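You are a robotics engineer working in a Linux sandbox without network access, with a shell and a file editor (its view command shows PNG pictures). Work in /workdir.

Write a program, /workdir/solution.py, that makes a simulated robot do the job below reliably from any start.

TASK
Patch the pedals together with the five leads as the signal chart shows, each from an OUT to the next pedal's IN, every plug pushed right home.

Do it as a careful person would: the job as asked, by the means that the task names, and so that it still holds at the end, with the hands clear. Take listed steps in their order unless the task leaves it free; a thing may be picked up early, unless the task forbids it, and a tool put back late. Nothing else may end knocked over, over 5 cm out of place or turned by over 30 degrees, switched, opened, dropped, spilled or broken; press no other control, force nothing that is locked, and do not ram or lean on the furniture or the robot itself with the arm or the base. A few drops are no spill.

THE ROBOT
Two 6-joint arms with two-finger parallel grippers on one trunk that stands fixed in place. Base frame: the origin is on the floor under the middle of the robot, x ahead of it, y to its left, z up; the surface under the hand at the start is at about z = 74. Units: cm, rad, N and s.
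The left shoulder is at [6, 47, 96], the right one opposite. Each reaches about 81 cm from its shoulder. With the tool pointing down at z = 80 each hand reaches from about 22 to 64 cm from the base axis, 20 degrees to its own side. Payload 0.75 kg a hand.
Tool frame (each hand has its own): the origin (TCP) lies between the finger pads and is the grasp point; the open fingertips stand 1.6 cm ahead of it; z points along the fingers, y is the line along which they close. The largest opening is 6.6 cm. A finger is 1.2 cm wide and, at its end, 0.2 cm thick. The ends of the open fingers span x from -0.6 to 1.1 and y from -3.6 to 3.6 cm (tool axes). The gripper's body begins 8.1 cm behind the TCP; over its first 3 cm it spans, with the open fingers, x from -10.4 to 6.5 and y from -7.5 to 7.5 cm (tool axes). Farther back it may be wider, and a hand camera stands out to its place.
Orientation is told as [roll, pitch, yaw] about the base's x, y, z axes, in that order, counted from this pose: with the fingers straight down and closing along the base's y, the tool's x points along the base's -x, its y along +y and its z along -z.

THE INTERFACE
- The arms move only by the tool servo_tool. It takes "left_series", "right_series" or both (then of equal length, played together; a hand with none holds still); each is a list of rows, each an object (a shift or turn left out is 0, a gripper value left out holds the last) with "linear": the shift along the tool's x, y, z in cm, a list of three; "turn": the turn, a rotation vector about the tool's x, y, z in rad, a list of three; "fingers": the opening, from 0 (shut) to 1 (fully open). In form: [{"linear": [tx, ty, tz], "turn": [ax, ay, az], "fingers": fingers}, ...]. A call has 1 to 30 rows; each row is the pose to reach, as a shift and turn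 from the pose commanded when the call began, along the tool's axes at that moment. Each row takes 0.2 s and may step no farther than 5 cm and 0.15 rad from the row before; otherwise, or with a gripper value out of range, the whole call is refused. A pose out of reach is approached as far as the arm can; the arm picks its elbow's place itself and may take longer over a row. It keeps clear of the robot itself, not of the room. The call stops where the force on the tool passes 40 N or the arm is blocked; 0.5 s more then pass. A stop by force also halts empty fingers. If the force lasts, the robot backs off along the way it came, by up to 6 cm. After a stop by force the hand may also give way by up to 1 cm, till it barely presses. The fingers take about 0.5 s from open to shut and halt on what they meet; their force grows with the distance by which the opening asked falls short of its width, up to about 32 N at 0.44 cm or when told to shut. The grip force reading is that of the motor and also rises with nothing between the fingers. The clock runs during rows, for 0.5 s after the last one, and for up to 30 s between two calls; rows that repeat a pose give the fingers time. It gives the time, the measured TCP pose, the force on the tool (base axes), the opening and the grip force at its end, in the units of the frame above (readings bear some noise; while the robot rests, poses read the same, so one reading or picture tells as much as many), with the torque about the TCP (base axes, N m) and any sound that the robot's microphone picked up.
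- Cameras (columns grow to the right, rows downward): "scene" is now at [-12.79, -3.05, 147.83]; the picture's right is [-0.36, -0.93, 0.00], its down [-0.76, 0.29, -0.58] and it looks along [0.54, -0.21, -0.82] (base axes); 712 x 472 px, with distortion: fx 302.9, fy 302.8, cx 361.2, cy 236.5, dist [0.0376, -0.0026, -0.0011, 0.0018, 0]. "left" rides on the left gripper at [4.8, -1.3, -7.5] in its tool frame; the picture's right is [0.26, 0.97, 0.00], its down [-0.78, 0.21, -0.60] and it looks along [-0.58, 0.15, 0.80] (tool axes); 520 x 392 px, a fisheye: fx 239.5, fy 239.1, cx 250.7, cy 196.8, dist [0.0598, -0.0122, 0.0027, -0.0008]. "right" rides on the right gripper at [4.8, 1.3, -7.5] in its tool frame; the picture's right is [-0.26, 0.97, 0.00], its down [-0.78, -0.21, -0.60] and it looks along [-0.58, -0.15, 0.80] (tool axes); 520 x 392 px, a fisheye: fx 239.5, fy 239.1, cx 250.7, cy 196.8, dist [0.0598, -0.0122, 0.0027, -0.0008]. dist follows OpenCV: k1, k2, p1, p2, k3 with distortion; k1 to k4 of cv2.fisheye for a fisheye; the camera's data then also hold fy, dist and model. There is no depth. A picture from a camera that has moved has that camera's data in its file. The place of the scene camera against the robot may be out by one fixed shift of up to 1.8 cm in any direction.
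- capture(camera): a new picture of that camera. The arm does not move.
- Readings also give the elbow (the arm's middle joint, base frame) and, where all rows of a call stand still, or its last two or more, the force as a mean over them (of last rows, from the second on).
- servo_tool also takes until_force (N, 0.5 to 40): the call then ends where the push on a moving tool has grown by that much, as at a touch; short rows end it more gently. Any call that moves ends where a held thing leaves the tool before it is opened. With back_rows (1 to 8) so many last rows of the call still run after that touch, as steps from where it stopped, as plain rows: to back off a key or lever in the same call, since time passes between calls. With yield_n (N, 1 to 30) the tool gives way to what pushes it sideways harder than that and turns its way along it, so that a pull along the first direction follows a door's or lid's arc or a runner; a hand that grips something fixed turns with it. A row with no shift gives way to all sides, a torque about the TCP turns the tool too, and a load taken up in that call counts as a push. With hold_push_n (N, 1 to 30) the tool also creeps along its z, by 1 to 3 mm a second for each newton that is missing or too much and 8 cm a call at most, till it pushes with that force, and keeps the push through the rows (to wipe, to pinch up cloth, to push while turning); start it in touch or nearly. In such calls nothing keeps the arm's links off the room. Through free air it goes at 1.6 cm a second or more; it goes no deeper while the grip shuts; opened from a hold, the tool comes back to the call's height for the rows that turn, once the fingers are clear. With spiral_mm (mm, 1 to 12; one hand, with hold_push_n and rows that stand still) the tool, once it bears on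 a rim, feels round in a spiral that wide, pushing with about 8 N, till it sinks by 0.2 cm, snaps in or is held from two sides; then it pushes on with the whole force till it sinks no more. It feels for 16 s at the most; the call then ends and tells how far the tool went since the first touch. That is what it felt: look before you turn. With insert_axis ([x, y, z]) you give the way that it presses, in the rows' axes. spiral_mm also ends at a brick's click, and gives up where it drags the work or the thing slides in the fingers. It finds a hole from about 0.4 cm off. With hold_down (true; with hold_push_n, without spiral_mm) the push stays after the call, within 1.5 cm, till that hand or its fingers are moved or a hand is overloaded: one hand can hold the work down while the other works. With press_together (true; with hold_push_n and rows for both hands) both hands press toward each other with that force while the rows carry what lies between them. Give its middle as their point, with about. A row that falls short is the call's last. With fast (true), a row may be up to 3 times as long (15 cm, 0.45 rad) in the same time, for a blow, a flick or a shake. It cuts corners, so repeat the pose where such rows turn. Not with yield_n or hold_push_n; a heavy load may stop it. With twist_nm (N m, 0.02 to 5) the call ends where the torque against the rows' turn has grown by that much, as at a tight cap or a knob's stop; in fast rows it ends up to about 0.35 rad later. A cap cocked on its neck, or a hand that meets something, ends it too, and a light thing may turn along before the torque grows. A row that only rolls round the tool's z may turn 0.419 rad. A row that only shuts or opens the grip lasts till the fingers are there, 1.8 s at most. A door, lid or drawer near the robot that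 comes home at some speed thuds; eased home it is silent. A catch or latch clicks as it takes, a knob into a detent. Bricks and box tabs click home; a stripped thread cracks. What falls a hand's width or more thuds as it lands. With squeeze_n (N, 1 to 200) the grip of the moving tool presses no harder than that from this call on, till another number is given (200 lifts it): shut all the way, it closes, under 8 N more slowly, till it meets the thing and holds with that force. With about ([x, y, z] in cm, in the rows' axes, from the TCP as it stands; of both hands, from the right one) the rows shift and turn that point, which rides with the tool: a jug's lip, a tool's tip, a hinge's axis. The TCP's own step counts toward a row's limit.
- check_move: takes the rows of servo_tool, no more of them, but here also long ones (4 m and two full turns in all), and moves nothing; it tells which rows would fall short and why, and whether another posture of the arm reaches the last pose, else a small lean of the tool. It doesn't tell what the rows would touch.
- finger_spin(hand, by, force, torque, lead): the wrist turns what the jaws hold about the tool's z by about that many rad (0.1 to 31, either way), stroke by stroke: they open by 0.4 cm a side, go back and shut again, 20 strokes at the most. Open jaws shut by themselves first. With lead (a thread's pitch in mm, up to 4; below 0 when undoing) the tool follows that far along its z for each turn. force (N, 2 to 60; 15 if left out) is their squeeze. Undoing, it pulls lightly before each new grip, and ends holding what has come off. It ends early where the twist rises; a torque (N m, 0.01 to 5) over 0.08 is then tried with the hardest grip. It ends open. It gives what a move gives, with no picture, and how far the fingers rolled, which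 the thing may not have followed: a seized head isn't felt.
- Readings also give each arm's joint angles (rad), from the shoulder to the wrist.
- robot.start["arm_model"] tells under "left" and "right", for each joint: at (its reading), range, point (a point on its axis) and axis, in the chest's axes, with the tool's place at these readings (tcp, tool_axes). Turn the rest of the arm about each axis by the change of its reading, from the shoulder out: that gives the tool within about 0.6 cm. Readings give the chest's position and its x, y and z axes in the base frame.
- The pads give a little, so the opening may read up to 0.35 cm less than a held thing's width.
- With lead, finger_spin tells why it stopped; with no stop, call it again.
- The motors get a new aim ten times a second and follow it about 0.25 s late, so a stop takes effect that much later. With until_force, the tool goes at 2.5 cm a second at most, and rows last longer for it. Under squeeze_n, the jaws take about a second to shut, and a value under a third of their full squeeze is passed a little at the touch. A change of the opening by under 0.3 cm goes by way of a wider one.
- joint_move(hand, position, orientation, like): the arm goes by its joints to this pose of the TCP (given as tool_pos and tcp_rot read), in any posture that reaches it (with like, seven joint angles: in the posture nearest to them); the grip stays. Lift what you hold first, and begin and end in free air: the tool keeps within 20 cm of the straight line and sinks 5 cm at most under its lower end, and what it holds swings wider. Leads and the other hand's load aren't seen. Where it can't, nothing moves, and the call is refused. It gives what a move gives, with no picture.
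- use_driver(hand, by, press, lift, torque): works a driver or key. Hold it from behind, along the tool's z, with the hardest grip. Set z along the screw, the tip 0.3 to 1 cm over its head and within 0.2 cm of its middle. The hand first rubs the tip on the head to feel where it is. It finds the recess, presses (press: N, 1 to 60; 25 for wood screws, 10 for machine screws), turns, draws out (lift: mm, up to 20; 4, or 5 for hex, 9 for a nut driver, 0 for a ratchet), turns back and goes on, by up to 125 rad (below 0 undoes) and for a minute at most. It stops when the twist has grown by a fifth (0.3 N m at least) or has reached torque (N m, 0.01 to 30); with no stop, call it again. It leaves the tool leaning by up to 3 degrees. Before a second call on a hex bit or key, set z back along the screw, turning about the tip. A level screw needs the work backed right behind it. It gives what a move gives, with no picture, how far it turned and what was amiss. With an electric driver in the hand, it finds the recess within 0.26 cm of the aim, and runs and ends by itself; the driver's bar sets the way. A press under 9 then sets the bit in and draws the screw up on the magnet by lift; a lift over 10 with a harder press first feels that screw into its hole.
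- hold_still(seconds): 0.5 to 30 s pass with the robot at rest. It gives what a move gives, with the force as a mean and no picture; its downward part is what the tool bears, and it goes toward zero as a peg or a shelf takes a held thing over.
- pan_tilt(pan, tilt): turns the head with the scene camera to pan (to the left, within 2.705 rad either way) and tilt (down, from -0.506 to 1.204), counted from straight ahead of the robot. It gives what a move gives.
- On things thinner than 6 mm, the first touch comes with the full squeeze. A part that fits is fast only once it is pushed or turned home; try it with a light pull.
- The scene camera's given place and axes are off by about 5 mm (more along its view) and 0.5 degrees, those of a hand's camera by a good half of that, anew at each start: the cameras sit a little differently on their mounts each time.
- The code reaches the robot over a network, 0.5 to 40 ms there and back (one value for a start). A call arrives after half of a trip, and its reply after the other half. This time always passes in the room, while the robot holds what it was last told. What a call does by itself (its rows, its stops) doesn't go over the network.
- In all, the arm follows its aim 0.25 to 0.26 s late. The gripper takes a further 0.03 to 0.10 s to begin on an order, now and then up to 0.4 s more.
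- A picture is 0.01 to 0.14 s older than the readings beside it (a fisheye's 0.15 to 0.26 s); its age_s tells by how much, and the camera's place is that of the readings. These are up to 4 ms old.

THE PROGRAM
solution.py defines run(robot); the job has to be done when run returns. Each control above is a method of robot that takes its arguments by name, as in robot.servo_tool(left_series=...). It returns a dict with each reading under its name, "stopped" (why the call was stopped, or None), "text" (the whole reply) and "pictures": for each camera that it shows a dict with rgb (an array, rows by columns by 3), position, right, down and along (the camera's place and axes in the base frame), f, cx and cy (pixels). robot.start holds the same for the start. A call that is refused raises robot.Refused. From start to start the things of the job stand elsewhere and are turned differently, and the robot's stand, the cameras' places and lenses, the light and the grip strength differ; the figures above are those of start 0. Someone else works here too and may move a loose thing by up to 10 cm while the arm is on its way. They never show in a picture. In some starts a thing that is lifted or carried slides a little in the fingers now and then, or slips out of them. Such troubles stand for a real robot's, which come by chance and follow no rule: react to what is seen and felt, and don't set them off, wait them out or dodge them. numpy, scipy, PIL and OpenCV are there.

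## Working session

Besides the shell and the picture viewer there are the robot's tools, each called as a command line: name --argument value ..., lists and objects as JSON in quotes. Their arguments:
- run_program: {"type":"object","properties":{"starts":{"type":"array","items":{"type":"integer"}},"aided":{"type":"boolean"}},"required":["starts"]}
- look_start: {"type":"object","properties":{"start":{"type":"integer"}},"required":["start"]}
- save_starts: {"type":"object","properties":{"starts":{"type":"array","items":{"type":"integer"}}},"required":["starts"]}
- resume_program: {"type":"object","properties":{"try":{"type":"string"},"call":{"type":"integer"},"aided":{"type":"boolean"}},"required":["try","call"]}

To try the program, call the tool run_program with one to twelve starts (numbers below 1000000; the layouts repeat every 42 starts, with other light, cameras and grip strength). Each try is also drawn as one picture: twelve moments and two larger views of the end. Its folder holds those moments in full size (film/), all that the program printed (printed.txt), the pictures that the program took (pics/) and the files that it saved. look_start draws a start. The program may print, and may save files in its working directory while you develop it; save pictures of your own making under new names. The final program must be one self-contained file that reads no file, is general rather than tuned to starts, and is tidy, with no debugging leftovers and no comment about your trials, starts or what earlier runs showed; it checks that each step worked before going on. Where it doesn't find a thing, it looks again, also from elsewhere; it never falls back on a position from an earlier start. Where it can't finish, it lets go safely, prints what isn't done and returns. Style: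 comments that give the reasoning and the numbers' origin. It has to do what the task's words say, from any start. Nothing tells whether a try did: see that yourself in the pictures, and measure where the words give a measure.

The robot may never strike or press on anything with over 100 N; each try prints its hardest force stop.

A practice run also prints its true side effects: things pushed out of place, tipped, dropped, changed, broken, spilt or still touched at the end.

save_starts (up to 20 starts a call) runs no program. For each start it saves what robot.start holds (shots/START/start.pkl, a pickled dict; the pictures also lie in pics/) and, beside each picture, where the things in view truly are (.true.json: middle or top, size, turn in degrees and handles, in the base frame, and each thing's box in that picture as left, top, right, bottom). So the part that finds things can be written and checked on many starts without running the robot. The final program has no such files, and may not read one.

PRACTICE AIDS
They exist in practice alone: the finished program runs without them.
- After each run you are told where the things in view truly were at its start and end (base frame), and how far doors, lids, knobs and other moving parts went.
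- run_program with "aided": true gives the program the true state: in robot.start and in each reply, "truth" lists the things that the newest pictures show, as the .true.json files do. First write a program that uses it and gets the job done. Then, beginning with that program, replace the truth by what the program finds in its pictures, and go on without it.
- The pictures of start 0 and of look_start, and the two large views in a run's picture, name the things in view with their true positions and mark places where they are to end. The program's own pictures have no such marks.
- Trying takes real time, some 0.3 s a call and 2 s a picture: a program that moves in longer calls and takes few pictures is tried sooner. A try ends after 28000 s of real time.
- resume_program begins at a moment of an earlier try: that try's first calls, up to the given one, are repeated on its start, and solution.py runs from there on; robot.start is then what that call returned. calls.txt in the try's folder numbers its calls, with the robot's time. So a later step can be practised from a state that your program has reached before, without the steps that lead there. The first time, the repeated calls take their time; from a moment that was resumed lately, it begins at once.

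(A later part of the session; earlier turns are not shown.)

run_program --starts '[456,457,458,459,460,461,462,463,464,465,466,467]'

```text
start 456: the program ran to its end; ended at 754 s after 525 calls; force stops 4, the hardest at 40 N; side effects: none; picture: runs/043_start456/film.png
truly, at the start (base frame, cm): red patch lead middle [14.3, 12.0, 74.3]; red plug middle [24.5, 18.4, 74.6], turned -70.0 degrees; red plug middle [26.3, 13.5, 74.6], turned -70.0 degrees; yellow patch lead middle [23.3, 9.3, 74.3]; yellow plug middle [35.5, 10.7, 74.6], turned -111.0 degrees; yellow plug middle [33.7, 5.9, 74.6], turned -111.0 degrees; blue patch lead middle [23.4, -2.3, 74.3]; blue plug middle [35.3, 0.0, 74.6], turned -92.0 degrees; blue plug middle [35.2, -5.2, 74.6], turned -92.0 degrees; white patch lead middle [20.6, -18.2, 74.3]; white plug middle [31.7, -13.3, 74.6], turned -78.0 degrees; white plug middle [32.7, -18.4, 74.6], turned -78.0 degrees; green patch lead middle [22.2, -39.3, 74.3]; green plug middle [32.8, -33.6, 74.6], turned -74.0 degrees; green plug middle [34.2, -38.6, 74.6], turned -74.0 degrees; pedalboard middle [49.0, -10.2, 78.5], turned -91.0 degrees
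truly, at the end (base frame, cm): red patch lead middle [32.3, 3.6, 77.2]; red plug middle [43.6, 11.0, 78.6], turned -91.0 degrees; red plug middle [43.1, -3.7, 78.6], turned -92.0 degrees; yellow patch lead middle [32.3, -2.1, 77.0]; yellow plug middle [43.5, 5.4, 78.6], turned -91.0 degrees; yellow plug middle [43.1, -7.3, 78.6], turned -92.0 degrees; blue patch lead middle [32.1, -5.1, 76.7]; blue plug middle [43.4, 1.8, 78.6], turned -91.0 degrees; blue plug middle [42.9, -12.9, 78.6], turned -92.0 degrees; white patch lead middle [31.5, -23.7, 77.2]; white plug middle [42.8, -16.5, 78.6], turned -91.0 degrees; white plug middle [42.4, -31.3, 78.6], turned -92.0 degrees; green patch lead middle [31.2, -28.2, 77.0]; green plug middle [42.6, -22.1, 78.6], turned -91.0 degrees; green plug middle [42.3, -34.9, 78.6], turned -92.0 degrees; scrap tray middle [31.5, 75.3, 75.5], turned -90.0 degrees
All five leads are patched, and every plug was seen right home.

start 457: the program ran to its end; ended at 701 s after 486 calls; force stops 0; side effects: none; picture: runs/043_start457/film.png
truly, at the start (base frame, cm): red patch lead middle [41.1, 40.9, 74.3]; red plug middle [53.2, 40.6, 74.6], turned -104.0 degrees; red plug middle [52.0, 35.5, 74.6], turned -104.0 degrees; yellow patch lead middle [26.1, 16.7, 74.3]; yellow plug middle [38.1, 17.9, 74.6], turned -97.0 degrees; yellow plug middle [37.5, 12.8, 74.6], turned -97.0 degrees; blue patch lead middle [27.9, 3.9, 74.3]; blue plug middle [40.0, 4.5, 74.6], turned -100.0 degrees; blue plug middle [39.1, -0.7, 74.6], turned -100.0 degrees; white patch lead middle [30.5, -5.8, 74.3]; white plug middle [42.4, -7.9, 74.6], turned -112.0 degrees; white plug middle [40.4, -12.7, 74.6], turned -112.0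 degrees; green patch lead middle [30.7, -23.3, 74.3]; green plug middle [42.6, -21.6, 74.6], turned -94.0 degrees; green plug middle [42.2, -26.8, 74.6], turned -94.0 degrees; pedalboard middle [54.3, 1.5, 78.5], turned -90.0 degrees
truly, at the end (base frame, cm): red patch lead middle [37.6, 10.7, 77.5]; red plug middle [47.8, 4.3, 78.6], turned -90.0 degrees; red plug middle [47.8, 17.1, 78.6], turned -89.0 degrees; yellow patch lead middle [36.9, 15.1, 76.5]; yellow plug middle [47.8, 22.7, 78.6], turned -90.0 degrees; yellow plug middle [47.8, 7.9, 78.6], turned -90.0 degrees; blue patch lead middle [36.6, 6.1, 77.3]; blue plug middle [47.8, 13.5, 78.6], turned -89.0 degrees; blue plug middle [47.8, -1.3, 78.6], turned -90.0 degrees; white patch lead middle [37.1, -11.8, 76.3]; white plug middle [47.9, -4.9, 78.6], turned -90.0 degrees; white plug middle [47.9, -19.7, 78.6], turned -90.0 degrees; green patch lead middle [36.6, -16.9, 77.0]; green plug middle [47.9, -10.5, 78.6], turned -90.0 degrees; green plug middle [47.9, -23.3, 78.6], turned -90.0 degrees; valve holder middle [41.5, -80.4, 75.3], turned -90.0 degrees
All five leads are patched, and every plug was seen right home.

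start 458: the program ran to its end; ended at 703 s after 494 calls; force stops 0; side effects: none; picture: runs/043_start458/film.png
truly, at the start (base frame, cm): red patch lead middle [28.5, 26.8, 74.3]; red plug middle [40.4, 29.0, 74.6], turned -92.0 degrees; red plug middle [40.2, 23.8, 74.6], turned -92.0 degrees; yellow patch lead middle [22.9, 10.2, 74.3]; yellow plug middle [33.4, 16.2, 74.6], turned -73.0 degrees; yellow plug middle [34.9, 11.2, 74.6], turned -73.0 degrees; blue patch lead middle [28.6, -3.5, 74.3]; blue plug middle [39.2, 2.4, 74.6], turned -74.0 degrees; blue plug middle [40.7, -2.6, 74.6], turned -74.0 degrees; white patch lead middle [31.6, -11.7, 74.3]; white plug middle [43.3, -8.6, 74.6], turned -87.0 degrees; white plug middle [43.5, -13.8, 74.6], turned -87.0 degrees; green patch lead middle [26.3, -21.3, 74.3]; green plug middle [38.1, -19.3, 74.6], turned -93.0 degrees; green plug middle [37.9, -24.5, 74.6], turned -92.0 degrees; pedalboard middle [56.4, 3.9, 78.5], turned -91.0 degrees
truly, at the end (base frame, cm): red patch lead middle [39.0, 17.9, 77.4]; red plug middle [50.3, 25.2, 78.6], turned -91.0 degrees; red plug middle [50.1, 10.4, 78.6], turned -91.0 degrees; yellow patch lead middle [38.8, 13.4, 76.9]; yellow plug middle [50.2, 19.6, 78.6], turned -91.0 degrees; yellow plug middle [50.0, 6.8, 78.6], turned -91.0 degrees; blue patch lead middle [38.9, 8.9, 77.2]; blue plug middle [50.1, 16.0, 78.6], turned -91.0 degrees; blue plug middle [49.9, 1.2, 78.6], turned -91.0 degrees; white patch lead middle [38.7, -9.6, 77.1]; white plug middle [49.9, -2.4, 78.6], turned -91.0 degrees; white plug middle [49.6, -17.2, 78.6], turned -91.0 degrees; green patch lead middle [38.4, -14.1, 77.1]; green plug middle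 [49.8, -8.0, 78.6], turned -91.0 degrees; green plug middle [49.6, -20.7, 78.6], turned -92.0 degrees; valve holder middle [41.5, -80.4, 75.3], turned -90.0 degrees
All five leads are patched, and every plug was seen right home.

start 459: the program ran to its end; ended at 738 s after 498 calls; force stops 1, the hardest at 40 N; side effects: none; picture: runs/043_start459/film.png
truly, at the start (base frame, cm): red patch lead middle [20.3, 33.3, 74.3]; red plug middle [32.3, 31.8, 74.6], turned -110.0 degrees; red plug middle [30.6, 26.9, 74.6], turned -110.0 degrees; yellow patch lead middle [31.0, 11.9, 74.3]; yellow plug middle [42.2, 16.3, 74.6], turned -81.0 degrees; yellow plug middle [43.0, 11.2, 74.6], turned -81.0 degrees; blue patch lead middle [32.0, -2.4, 74.5]; blue plug middle [41.3, 5.4, 74.6], turned -63.0 degrees; blue plug middle [43.7, 0.8, 74.6], turned -62.0 degrees; white patch lead middle [27.7, -6.5, 74.4]; white plug middle [39.7, -5.9, 74.6], turned -100.0 degrees; white plug middle [38.9, -11.1, 74.6], turned -100.0 degrees; green patch lead middle [32.8, -28.8, 74.3]; green plug middle [41.9, -20.9, 74.6], turned -61.0 degrees; green plug middle [44.4, -25.5, 74.6], turned -61.0 degrees; pedalboard middle [56.3, 5.9, 78.5], turned -90.0 degrees
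truly, at the end (base frame, cm): red patch lead middle [38.7, 19.6, 77.1]; red plug middle [49.8, 27.0, 78.6], turned -89.0 degrees; red plug middle [49.8, 12.3, 78.6], turned -90.0 degrees; yellow patch lead middle [38.7, 14.9, 76.5]; yellow plug middle [49.8, 21.5, 78.6], turned -90.0 degrees; yellow plug middle [49.8, 8.7, 78.6], turned -90.0 degrees; blue patch lead middle [38.7, 10.6, 76.8]; blue plug middle [49.7, 17.9, 78.6], turned -89.0 degrees; blue plug middle [49.8, 3.1, 78.6], turned -90.0 degrees; white patch lead middle [39.0, -8.0, 76.6]; white plug middle [49.9, -0.5, 78.6], turned -89.0 degrees; white plug middle [49.9, -15.3, 78.6], turned -90.0 degrees; green patch lead middle [38.6, -12.5, 77.2]; green plug middle [49.9, -6.1, 78.6], turned -90.0 degrees; green plug middle [50.0, -18.9, 78.6], turned -90.0 degrees; valve holder middle [41.5, -80.4, 75.3], turned -90.0 degrees
All five leads are patched, and every plug was seen right home.

start 460: the program ran to its end; ended at 766 s after 517 calls; force stops 0; side effects: none; picture: runs/043_start460/film.png
truly, at the start (base frame, cm): red patch lead middle [28.6, 15.5, 74.3]; red plug middle [38.8, 22.0, 74.6], turned -70.0 degrees; red plug middle [40.6, 17.1, 74.6], turned -70.0 degrees; yellow patch lead middle [31.3, 9.1, 74.3]; yellow plug middle [42.8, 12.8, 74.6], turned -85.0 degrees; yellow plug middle [43.3, 7.6, 74.6], turned -85.0 degrees; blue patch lead middle [30.1, -12.8, 74.4]; blue plug middle [40.4, -5.9, 74.6], turned -68.0 degrees; blue plug middle [41.6, -10.6, 74.7], turned -64.0 degrees; white patch lead middle [31.0, -16.8, 74.5]; white plug middle [43.2, -18.0, 74.6], turned -109.0 degrees; white plug middle [41.0, -23.0, 74.6], turned -107.0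 degrees; green patch lead middle [37.2, -45.3, 74.3]; green plug middle [46.0, -37.2, 74.6], turned -59.0 degrees; green plug middle [48.7, -41.6, 74.6], turned -59.0 degrees; pedalboard middle [56.0, -2.9, 78.5], turned -92.0 degrees
truly, at the end (base frame, cm): red patch lead middle [39.0, 11.4, 77.1]; red plug middle [50.4, 18.4, 78.6], turned -92.0 degrees; red plug middle [49.8, 3.7, 78.6], turned -92.0 degrees; yellow patch lead middle [38.9, 6.6, 76.6]; yellow plug middle [50.2, 12.8, 78.6], turned -92.0 degrees; yellow plug middle [49.8, 0.1, 78.6], turned -92.0 degrees; blue patch lead middle [38.7, 2.3, 77.0]; blue plug middle [50.1, 9.2, 78.6], turned -92.0 degrees; blue plug middle [49.6, -5.5, 78.6], turned -92.0 degrees; white patch lead middle [38.3, -16.2, 76.6]; white plug middle [49.4, -9.1, 78.6], turned -92.0 degrees; white plug middle [48.9, -23.9, 78.6], turned -92.0 degrees; green patch lead middle [37.8, -20.7, 77.1]; green plug middle [49.2, -14.7, 78.6], turned -92.0 degrees; green plug middle [48.8, -27.5, 78.6], turned -92.0 degrees; scrap tray middle [36.5, 75.3, 75.5], turned -90.0 degrees
All five leads are patched, and every plug was seen right home.

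start 461: the program ran to its end; ended at 721 s after 495 calls; force stops 0; side effects: none; picture: runs/043_start461/film.png
truly, at the start (base frame, cm): red patch lead middle [30.8, 47.6, 74.3]; red plug middle [42.7, 49.5, 74.6], turned -94.0 degrees; red plug middle [42.4, 44.3, 74.6], turned -93.0 degrees; yellow patch lead middle [32.7, 32.2, 74.3]; yellow plug middle [44.2, 35.9, 74.6], turned -85.0 degrees; yellow plug middle [44.7, 30.7, 74.6], turned -85.0 degrees; blue patch lead middle [32.4, 15.4, 74.3]; blue plug middle [44.2, 18.4, 74.6], turned -88.0 degrees; blue plug middle [44.4, 13.2, 74.6], turned -88.0 degrees; white patch lead middle [29.8, 7.4, 74.3]; white plug middle [41.2, 3.5, 74.6], turned -121.0 degrees; white plug middle [38.5, -1.0, 74.6], turned -121.0 degrees; green patch lead middle [29.7, -7.7, 74.3]; green plug middle [41.7, -6.3, 74.6], turned -96.0 degrees; green plug middle [41.2, -11.5, 74.6], turned -96.0 degrees; pedalboard middle [57.1, 12.8, 78.5], turned -89.0 degrees
truly, at the end (base frame, cm): red patch lead middle [39.3, 26.2, 77.3]; red plug middle [50.3, 33.9, 78.6], turned -89.0 degrees; red plug middle [50.6, 19.1, 78.6], turned -89.0 degrees; yellow patch lead middle [39.2, 21.7, 77.1]; yellow plug middle [50.4, 28.3, 78.6], turned -89.0 degrees; yellow plug middle [50.6, 15.5, 78.6], turned -89.0 degrees; blue patch lead middle [39.4, 17.0, 77.1]; blue plug middle [50.4, 24.7, 78.6], turned -89.0 degrees; blue plug middle [50.7, 9.9, 78.6], turned -89.0 degrees; white patch lead middle [39.9, -1.4, 77.0]; white plug middle [50.8, 6.3, 78.6], turned -89.0 degrees; white plug middle [51.0, -8.5, 78.6], turned -89.0 degrees; green patch lead middle [39.7, -6.0, 77.1]; green plug middle [50.9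, 0.7, 78.6], turned -89.0 degrees; green plug middle [51.1, -12.1, 78.6], turned -89.0 degrees; valve holder middle [41.5, -70.4, 75.3], turned -90.0 degrees
All five leads are patched, and every plug was seen right home.

start 462: the program ran to its end; ended at 755 s after 519 calls; force stops 0; side effects: none; picture: runs/043_start462/film.png
truly, at the start (base frame, cm): red patch lead middle [23.9, 21.6, 74.3]; red plug middle [35.6, 24.2, 74.6], turned -91.0 degrees; red plug middle [35.8, 18.9, 74.6], turned -89.0 degrees; yellow patch lead middle [20.6, 17.3, 74.5]; yellow plug middle [32.0, 13.3, 74.7], turned -120.0 degrees; yellow plug middle [29.3, 9.2, 74.6], turned -122.0 degrees; blue patch lead middle [21.8, -3.4, 74.3]; blue plug middle [33.2, 0.5, 74.6], turned -83.0 degrees; blue plug middle [33.8, -4.6, 74.6], turned -83.0 degrees; white patch lead middle [24.0, -15.9, 74.3]; white plug middle [35.2, -11.5, 74.6], turned -81.0 degrees; white plug middle [36.0, -16.7, 74.6], turned -81.0 degrees; green patch lead middle [23.9, -31.3, 74.3]; green plug middle [32.7, -23.0, 74.6], turned -59.0 degrees; green plug middle [35.4, -27.5, 74.6], turned -59.0 degrees; pedalboard middle [48.4, -2.1, 78.5], turned -90.0 degrees
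truly, at the end (base frame, cm): red patch lead middle [37.6, 4.7, 79.3]; red plug middle [41.9, 13.5, 78.6], turned -89.0 degrees; red plug middle [41.9, 0.7, 78.6], turned -92.0 degrees; yellow patch lead middle [31.0, 11.8, 76.7]; yellow plug middle [41.9, 19.1, 78.6], turned -89.0 degrees; yellow plug middle [41.9, 4.3, 78.6], turned -90.0 degrees; blue patch lead middle [30.8, 2.5, 77.1]; blue plug middle [41.9, 9.9, 78.6], turned -90.0 degrees; blue plug middle [41.9, -4.9, 78.6], turned -90.0 degrees; white patch lead middle [30.8, -15.9, 77.3]; white plug middle [41.9, -8.5, 78.6], turned -90.0 degrees; white plug middle [42.0, -23.3, 78.6], turned -90.0 degrees; green patch lead middle [30.7, -20.5, 77.0]; green plug middle [42.0, -14.1, 78.6], turned -90.0 degrees; green plug middle [42.0, -26.9, 78.6], turned -90.0 degrees
All five leads are patched, and every plug was seen right home.

start 463: the program ran to its end; ended at 1158 s after 762 calls; force stops 1, the hardest at 40 N; side effects: none; picture: runs/043_start463/film.png
truly, at the start (base frame, cm): red patch lead middle [20.5, 34.0, 74.3]; red plug middle [31.3, 39.6, 74.6], turned -75.0 degrees; red plug middle [32.6, 34.6, 74.6], turned -75.0 degrees; yellow patch lead middle [25.0, 24.5, 74.3]; yellow plug middle [37.1, 24.1, 74.6], turned -104.0 degrees; yellow plug middle [35.8, 19.1, 74.6], turned -104.0 degrees; blue patch lead middle [22.2, 3.2, 74.5]; blue plug middle [31.7, 10.6, 74.6], turned -64.0 degrees; blue plug middle [33.9, 5.9, 74.6], turned -64.0 degrees; white patch lead middle [19.9, 0.4, 74.4]; white plug middle [31.9, 0.9, 74.6], turned -98.0 degrees; white plug middle [31.1, -4.3, 74.6], turned -101.0 degrees; green patch lead middle [24.8, -20.2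, 74.3]; green plug middle [33.6, -11.9, 74.6], turned -59.0 degrees; green plug middle [36.3, -16.4, 74.6], turned -59.0 degrees; pedalboard middle [49.6, 11.5, 78.5], turned -92.0 degrees
truly, at the end (base frame, cm): red patch lead middle [32.6, 25.9, 77.2]; red plug middle [44.0, 32.9, 78.6], turned -92.0 degrees; red plug middle [43.5, 18.1, 78.6], turned -92.0 degrees; yellow patch lead middle [32.4, 21.3, 76.7]; yellow plug middle [43.8, 27.3, 78.6], turned -92.0 degrees; yellow plug middle [43.4, 14.5, 78.6], turned -92.0 degrees; blue patch lead middle [32.3, 16.7, 77.0]; blue plug middle [43.7, 23.7, 78.6], turned -92.0 degrees; blue plug middle [43.2, 8.9, 78.6], turned -92.0 degrees; white patch lead middle [32.0, -1.7, 76.4]; white plug middle [43.0, 5.3, 78.6], turned -92.0 degrees; white plug middle [42.5, -9.5, 78.6], turned -92.0 degrees; green patch lead middle [31.4, -6.1, 77.0]; green plug middle [42.8, -0.3, 78.6], turned -92.0 degrees; green plug middle [42.4, -13.1, 78.6], turned -92.0 degrees; valve holder middle [36.5, -75.4, 75.3], turned -90.0 degrees
All five leads are patched, and every plug was seen right home.

start 464: the program ran to its end; ended at 762 s after 523 calls; force stops 1, the hardest at 40 N; side effects: none; picture: runs/043_start464/film.png
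truly, at the start (base frame, cm): red patch lead middle [23.4, 32.1, 74.3]; red plug middle [35.3, 29.9, 74.6], turned -113.0 degrees; red plug middle [33.2, 25.1, 74.6], turned -113.0 degrees; yellow patch lead middle [24.4, 12.2, 74.3]; yellow plug middle [34.5, 18.8, 74.6], turned -69.0 degrees; yellow plug middle [36.4, 13.9, 74.6], turned -69.0 degrees; blue patch lead middle [28.1, 1.3, 74.4]; blue plug middle [38.9, 7.0, 74.6], turned -74.0 degrees; blue plug middle [40.1, 2.0, 74.6], turned -74.0 degrees; white patch lead middle [33.2, -3.5, 74.5]; white plug middle [44.1, -8.3, 74.6], turned -125.0 degrees; white plug middle [42.0, -11.5, 74.6], turned -120.0 degrees; green patch lead middle [32.6, -27.3, 74.3]; green plug middle [44.6, -26.0, 74.6], turned -96.0 degrees; green plug middle [44.0, -31.2, 74.6], turned -96.0 degrees; pedalboard middle [57.2, 0.3, 78.5], turned -91.0 degrees
truly, at the end (base frame, cm): red patch lead middle [39.9, 14.3, 77.2]; red plug middle [51.1, 21.5, 78.6], turned -90.0 degrees; red plug middle [50.9, 6.8, 78.6], turned -91.0 degrees; yellow patch lead middle [39.6, 9.7, 77.1]; yellow plug middle [51.0, 16.0, 78.6], turned -91.0 degrees; yellow plug middle [50.8, 3.2, 78.6], turned -91.0 degrees; blue patch lead middle [39.8, 5.3, 76.7]; blue plug middle [51.0, 12.4, 78.6], turned -91.0 degrees; blue plug middle [50.7, -2.4, 78.6], turned -92.0 degrees; white patch lead middle [39.7, -13.4, 76.5]; white plug middle [50.6, -6.0, 78.6], turned -91.0 degrees; white plug middle [50.4, -20.8, 78.6], turned -91.0 degrees; green patch lead middle [39.1, -17.8, 77.1]; green plug middle [50.5, -11.6, 78.6], turned -91.0 degrees; green plug middle [50.3, -24.4, 78.6], turned -91.0 degrees; valve holder middle [41.5, -80.4, 75.3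], turned -90.0 degrees
All five leads are patched, and every plug was seen right home.

start 465: the program ran to its end; ended at 801 s after 545 calls; force stops 0; side effects: none; picture: runs/043_start465/film.png
truly, at the start (base frame, cm): red patch lead middle [19.0, 38.3, 74.3]; red plug middle [30.5, 34.7, 74.6], turned -120.0 degrees; red plug middle [27.9, 30.2, 74.6], turned -120.0 degrees; yellow patch lead middle [20.5, 19.3, 74.3]; yellow plug middle [32.5, 20.7, 74.6], turned -96.0 degrees; yellow plug middle [31.9, 15.5, 74.6], turned -96.0 degrees; blue patch lead middle [22.9, 10.1, 74.3]; blue plug middle [35.0, 10.0, 74.6], turned -103.0 degrees; blue plug middle [33.9, 4.9, 74.6], turned -103.0 degrees; white patch lead middle [22.2, -10.5, 74.5]; white plug middle [31.3, -2.6, 74.6], turned -60.0 degrees; white plug middle [33.8, -7.0, 74.6], turned -62.0 degrees; green patch lead middle [24.1, -16.4, 74.3]; green plug middle [36.1, -16.6, 74.6], turned -101.0 degrees; green plug middle [34.9, -21.7, 74.6], turned -103.0 degrees; pedalboard middle [48.6, 12.6, 78.5], turned -90.0 degrees
truly, at the end (base frame, cm): red patch lead middle [31.0, 26.3, 77.2]; red plug middle [42.1, 33.8, 78.6], turned -90.0 degrees; red plug middle [42.2, 19.0, 78.6], turned -90.0 degrees; yellow patch lead middle [31.0, 21.9, 76.7]; yellow plug middle [42.1, 28.2, 78.6], turned -90.0 degrees; yellow plug middle [42.2, 15.4, 78.6], turned -90.0 degrees; blue patch lead middle [31.1, 17.3, 76.8]; blue plug middle [42.1, 24.6, 78.6], turned -90.0 degrees; blue plug middle [42.2, 9.8, 78.6], turned -90.0 degrees; white patch lead middle [31.2, -5.9, 76.5]; white plug middle [42.2, 0.6, 78.6], turned -90.0 degrees; white plug middle [42.2, -12.2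, 78.6], turned -90.0 degrees; green patch lead middle [31.2, -1.4, 76.8]; green plug middle [42.2, 6.2, 78.6], turned -89.0 degrees; green plug middle [42.2, -8.6, 78.6], turned -90.0 degrees; valve holder middle [36.5, -75.4, 75.3], turned -90.0 degrees
All five leads are patched, and every plug was seen right home.

start 466: the program ran to its end; ended at 726 s after 496 calls; force stops 1, the hardest at 40 N; side effects: none; picture: runs/043_start466/film.png
truly, at the start (base frame, cm): red patch lead middle [25.2, 16.1, 74.3]; red plug middle [36.4, 20.6, 74.6], turned -80.0 degrees; red plug middle [37.3, 15.5, 74.6], turned -80.0 degrees; yellow patch lead middle [21.7, 7.9, 74.3]; yellow plug middle [33.2, 11.6, 74.6], turned -85.0 degrees; yellow plug middle [33.6, 6.4, 74.6], turned -85.0 degrees; blue patch lead middle [23.4, -9.4, 74.4]; blue plug middle [33.1, -3.6, 74.6], turned -78.0 degrees; blue plug middle [36.0, -8.0, 74.6], turned -73.0 degrees; white patch lead middle [22.1, -12.7, 74.5]; white plug middle [33.5, -16.2, 74.7], turned -120.0 degrees; white plug middle [31.4, -20.3, 74.6], turned -118.0 degrees; green patch lead middle [33.5, -41.9, 74.3]; green plug middle [42.8, -34.3, 74.6], turned -63.0 degrees; green plug middle [45.2, -38.9, 74.6], turned -63.0 degrees; pedalboard middle [50.9, -1.3, 78.5], turned -91.0 degrees
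truly, at the end (base frame, cm): red patch lead middle [33.5, 12.5, 77.0]; red plug middle [44.7, 19.9, 78.6], turned -90.0 degrees; red plug middle [44.5, 5.2, 78.6], turned -91.0 degrees; yellow patch lead middle [33.5, 7.8, 76.4]; yellow plug middle [44.6, 14.3, 78.6], turned -90.0 degrees; yellow plug middle [44.5, 1.6, 78.6], turned -91.0 degrees; blue patch lead middle [33.5, 3.7, 76.8]; blue plug middle [44.6, 10.7, 78.6], turned -90.0 degrees; blue plug middle [44.4, -4.0, 78.6], turned -91.0 degrees; white patch lead middle [33.4, -14.9, 76.7]; white plug middle [44.4, -7.7, 78.6], turned -90.0 degrees; white plug middle [44.2, -22.4, 78.6], turned -91.0 degrees; green patch lead middle [32.9, -19.5, 77.1]; green plug middle [44.3, -13.2, 78.6], turned -90.0 degrees; green plug middle [44.2, -26.0, 78.6], turned -91.0 degrees; scrap tray middle [31.5, 75.3, 75.5], turned -90.0 degrees
All five leads are patched, and every plug was seen right home.

start 467: the program ran to its end; ended at 703 s after 490 calls; force stops 4, the hardest at 40 N; side effects: none; picture: runs/043_start467/film.png
truly, at the start (base frame, cm): red patch lead middle [33.7, 42.5, 74.3]; red plug middle [45.5, 39.6, 74.6], turned -116.0 degrees; red plug middle [43.2, 35.0, 74.6], turned -116.0 degrees; yellow patch lead middle [27.6, 16.2, 74.3]; yellow plug middle [39.0, 20.2, 74.6], turned -83.0 degrees; yellow plug middle [39.6, 15.0, 74.6], turned -83.0 degrees; blue patch lead middle [34.8, 9.1, 74.3]; blue plug middle [46.8, 7.6, 74.6], turned -110.0 degrees; blue plug middle [45.1, 2.7, 74.6], turned -110.0 degrees; white patch lead middle [34.0, -9.9, 74.3]; white plug middle [45.4, -6.0, 74.6], turned -83.0 degrees; white plug middle [46.1, -11.2, 74.6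], turned -83.0 degrees; green patch lead middle [32.0, -20.6, 74.3]; green plug middle [43.2, -16.3, 74.6], turned -81.0 degrees; green plug middle [44.0, -21.4, 74.6], turned -81.0 degrees; pedalboard middle [59.7, 6.8, 78.5], turned -89.0 degrees
truly, at the end (base frame, cm): red patch lead middle [41.8, 20.0, 77.3]; red plug middle [52.7, 27.8, 78.6], turned -88.0 degrees; red plug middle [53.1, 13.0, 78.6], turned -89.0 degrees; yellow patch lead middle [42.0, 16.1, 76.3]; yellow plug middle [52.8, 22.2, 78.6], turned -88.0 degrees; yellow plug middle [53.2, 9.4, 78.6], turned -89.0 degrees; blue patch lead middle [42.0, 10.9, 77.1]; blue plug middle [52.9, 18.6, 78.6], turned -88.0 degrees; blue plug middle [53.3, 3.8, 78.6], turned -89.0 degrees; white patch lead middle [42.6, -7.6, 77.1]; white plug middle [53.4, 0.2, 78.6], turned -88.0 degrees; white plug middle [53.8, -14.6, 78.6], turned -89.0 degrees; green patch lead middle [42.5, -11.9, 77.1]; green plug middle [53.6, -5.4, 78.6], turned -88.0 degrees; green plug middle [53.9, -18.2, 78.6], turned -89.0 degrees; valve holder middle [46.5, -75.4, 75.3], turned -90.0 degrees
All five leads are patched, and every plug was seen right home.
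```

View /workdir/runs/043_start462/film.png

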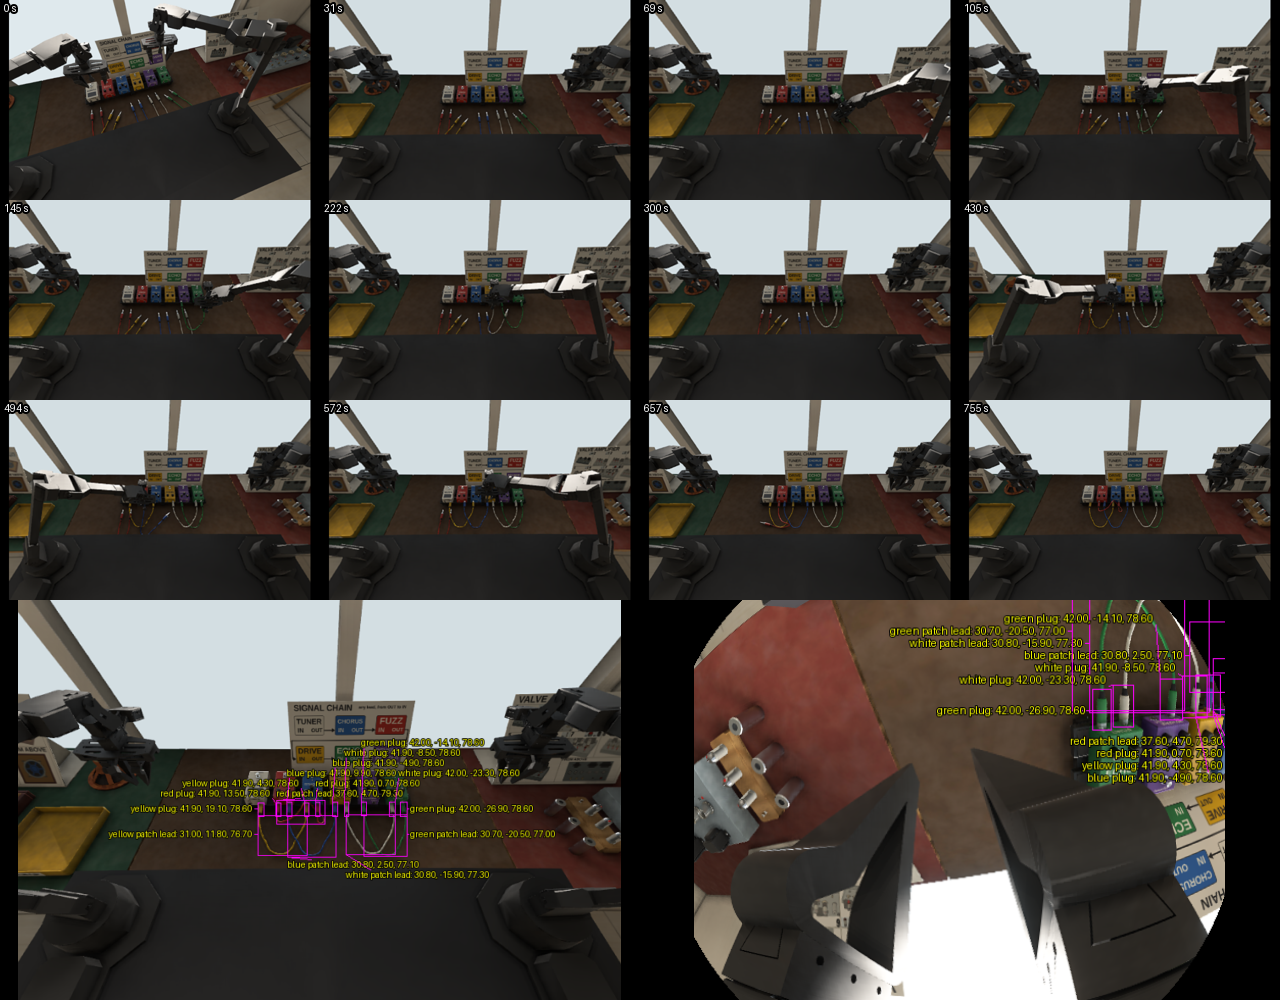

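```bash
cd /workdir && ls dev | head -80 && ls runs/043_start462 runs/043_start462/film && ls runs/043_start462/pics | tail -8
```

```text
a.py
a1.py
a2.py
base.py
build.sh
cal.py
cal2.py
cam.py
clean_replay.py
col.py
data.py
e0.py
e1.py
e2.py
e3.py
ed.py
faults.py
faults2.py
final.sh
harness.py
lag.py
lag2.py
lag3.py
land.py
lib.py
mkcand.py
mkset.py
mksurv.py
mont.py
motion.py
oldway.py
ov.py
over.py
scenes.py
scenes2.py
scenes3.py
setlib.py
short.py
show.sh
solution_v8.py
src_v1
src_v2
src_v3
src_v4
src_v5
src_v6
src_v7
src_v8
src_v8b
src_v9
stat.py
sum.py
t.py
t_306.py
t_445.py
t_alias.py
t_bare.py
t_bare2.py
t_block.py
t_cast.py
t_cast2.py
t_cast3.py
t_cast4.py
t_cast5.py
t_cast6.py
t_cast7.py
t_cast8.py
t_cross.py
t_crowd.py
t_draw.py
t_empty.py
t_hand.py
t_held.py
t_hoist.py
t_hoist2.py
t_inhand.py
t_mask.py
t_mean.py
t_miss.py
t_nod.py
runs/043_start462:
calls.txt
film
film.png
pics
printed.txt
solution.py

runs/043_start462/film:
00_0s.png
01_31s.png
02_69s.png
03_105s.png
04_145s.png
05_222s.png
06_300s.png
07_430s.png
08_494s.png
09_572s.png
10_657s.png
11_755s.png
559_right.json
559_right.png
561_right.json
561_right.png
563_right.json
563_right.png
565_right.json
565_right.png
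```

```bash
cd /workdir && cat > dev/ends.py <<'E'
import sys,glob,cv2,numpy as np
runs=sorted(glob.glob('runs/%s_start*'%sys.argv[1]))
tiles=[]
for r in runs:
    f=sorted(glob.glob(r+'/film/*.png'))[-1]
    im=cv2.imread(f);h,w=im.shape[:2]
    c=im[int(h*.19):int(h*.6),int(w*.33):int(w*.70)]
    c=cv2.resize(c,(600,440),interpolation=cv2.INTER_CUBIC)
    c=np.clip(255*(c/255.)**.7,0,255).astype(np.uint8)
    cv2.putText(c,r.split('start')[1],(5,25),0,.9,(0,255,255),2)
    tiles.append(c)
while len(tiles)%3: tiles.append(0*tiles[0])
cv2.imwrite('/tmp/ends_%s.png'%sys.argv[1],np.vstack([np.hstack(tiles[i:i+3]) for i in range(0,len(tiles),3)]))
E
python dev/ends.py 043
```

```text
(no output)
```

View /tmp/ends_043.png

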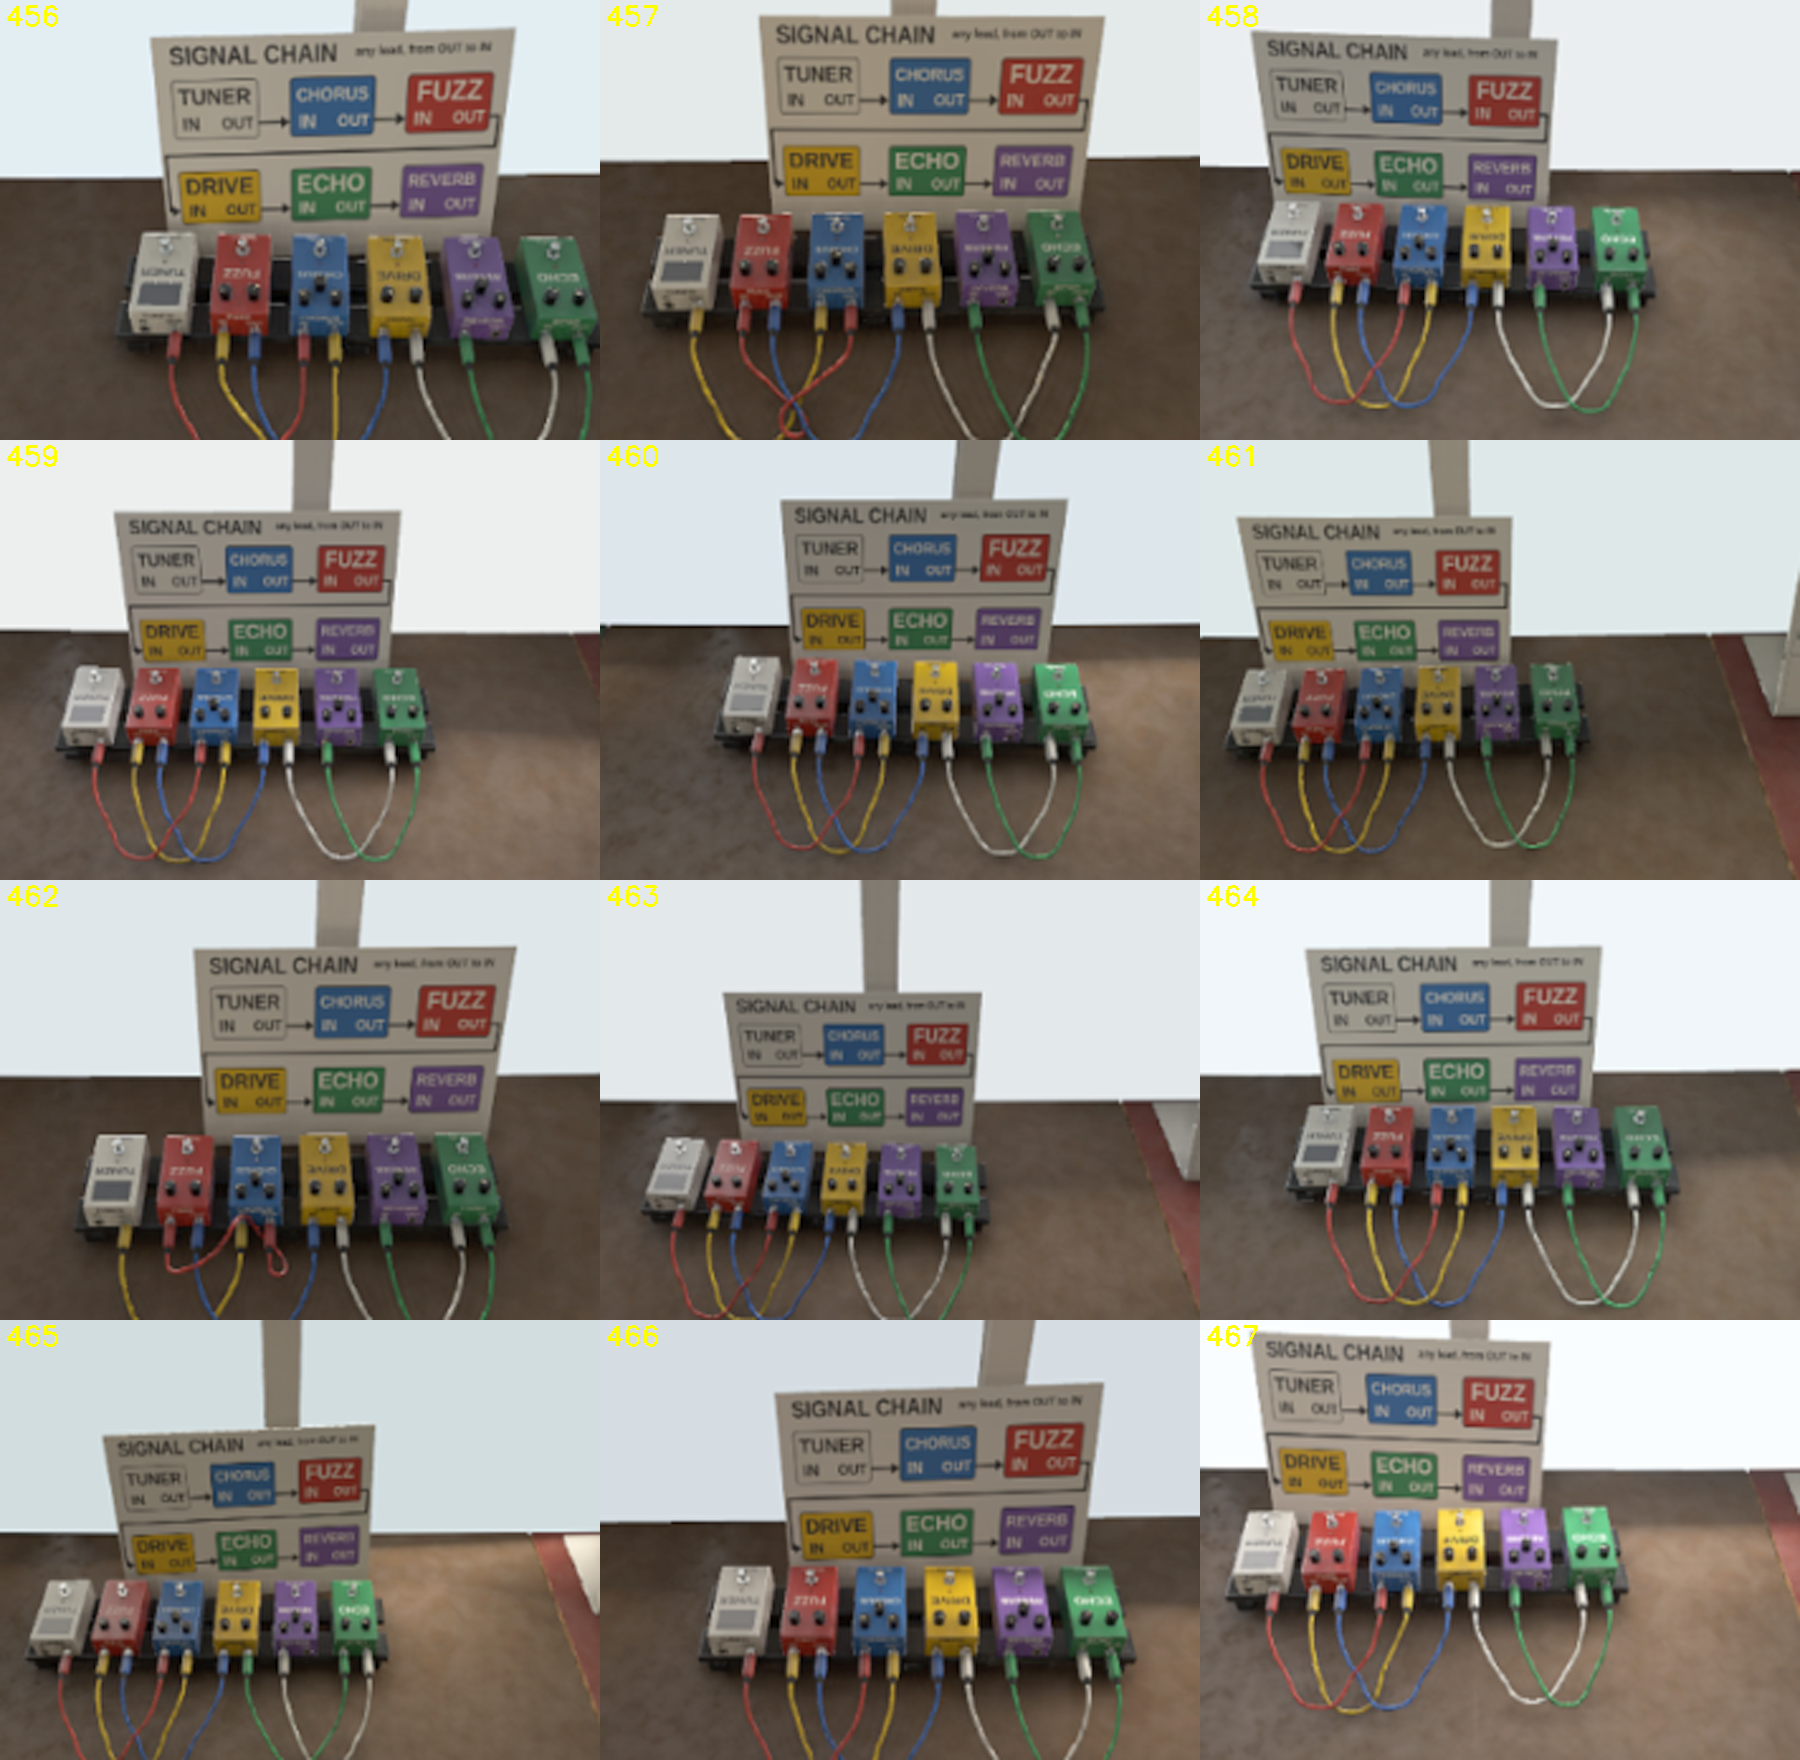

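```bash
cd /workdir && cat runs/043_start463/printed.txt; head -c 1500 runs/043_start463/calls.txt; echo; sed -n 1,40p dev/clean_replay.py
```

```text
All five leads are patched, and every plug was seen right home.
1 2.4 s servo_tool
2 6.1 s servo_tool
3 7.1 s pan_tilt
4 7.1 s capture
5 9.2 s servo_tool
6 9.3 s capture
7 11.0 s servo_tool
8 11.0 s capture
9 13.6 s servo_tool
10 13.6 s capture
11 16.2 s servo_tool
12 16.3 s capture
13 18.6 s servo_tool
14 18.6 s capture
15 21.9 s servo_tool
16 23.6 s servo_tool
17 23.6 s capture
18 25.3 s servo_tool
19 25.4 s capture
20 29.1 s servo_tool
21 29.1 s capture
22 32.0 s servo_tool
23 32.0 s capture
24 34.2 s servo_tool
25 34.3 s capture
26 38.8 s servo_tool
27 38.8 s capture
28 38.8 s capture
29 44.5 s servo_tool
30 44.5 s capture
31 48.3 s servo_tool
32 52.8 s servo_tool
33 52.8 s capture
34 54.3 s servo_tool
35 56.2 s servo_tool
36 57.8 s servo_tool
37 57.8 s capture
38 59.0 s servo_tool
39 60.1 s servo_tool
40 61.2 s servo_tool
41 62.4 s servo_tool
42 63.5 s servo_tool
43 64.6 s servo_tool
44 65.9 s servo_tool
45 66.8 s servo_tool
46 68.4 s servo_tool
47 68.4 s capture
48 74.7 s servo_tool
49 77.6 s servo_tool
50 82.8 s servo_tool
51 86.1 s servo_tool
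52 86.1 s capture
53 88.7 s servo_tool
54 88.7 s capture
55 90.6 s servo_tool
56 91.9 s servo_tool
57 93.3 s servo_tool
58 94.6 s servo_tool
59 95.9 s servo_tool
60 97.2 s servo_tool
61 98.5 s servo_tool
62 99.9 s servo_tool
63 101.2 s servo_tool
64 102.5 s servo_tool
65 103.9 s servo_tool
66 105.2 s servo_tool
67 106.5 s servo_tool
68 107.8 s servo_tool
69 109.2 s servo_tool
70 110.5 s servo_tool
71 111.8 s servo_tool
72 113.2 s servo_tool
73 114.1 s servo_tool
74 115.0 s servo_tool
75 116.5
exec(open('/workdir/dev/lib.py').read())
note=lambda **k:None;truth=lambda *a:None;true_miss=lambda *a:''
def pic(p):
    d=json.load(open(p[:-4]+'.json'));d['rgb']=cv2.imread(p)[...,::-1].copy();return d
def hand_view(J,folder,i,opening):
    f,=glob.glob(f'{folder}/{i:03d}_*.png');arm=J.arms['right' in f];p=pic(f);v=View(p)
    axes=Rotation.from_matrix(v.axes@arm.mount[1].T).as_matrix();place=v.eye-axes@arm.mount[0]
    q=np.zeros(7);q[Arm.JOINTS]=arm.inverse(place,axes,arm.zero)[0]
    J.reply={**J.reply,arm.name+'_tool_pos':place,arm.name+'_tcp_rot':Rotation.from_matrix(axes@DOWN).as_euler('xyz'),arm.name+'_joint angles':q,arm.name+'_opening':opening}
    return arm,arm.view(p)
def rebuilt(start,folder):
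    class R: pass
    R.start=pickle.load(open(f'shots/{start}/start.pkl','rb'));J=Job(R)
    b,_=find_board(View(pic(folder+'/005_scene.png')));b.pose[2]=78.6;J.board=b
    for arm in J.arms:
        idx=[int(f.split('/')[-1][:3]) for f in sorted(glob.glob(f'{folder}/*_{arm.name}.png'))][1:6]
        vs=[View(pic(f'{folder}/{i:03d}_{arm.name}.png')) for i in idx[:2]]
        for v in vs: v.eye,v.axes=arm.mount
        arm.camera_shift=camera_shift(vs,[1.2,6.6]);S=[]
        for i in idx[2:]:
            _,v=hand_view(J,folder,i,6.6);r=find_jacks(v,b,2.5 if S else 6)
            S.append((v,np.array([b.jack(j) for j in r]),np.array([*r.values()])));m=arm.calibrate(S)
    return J
```

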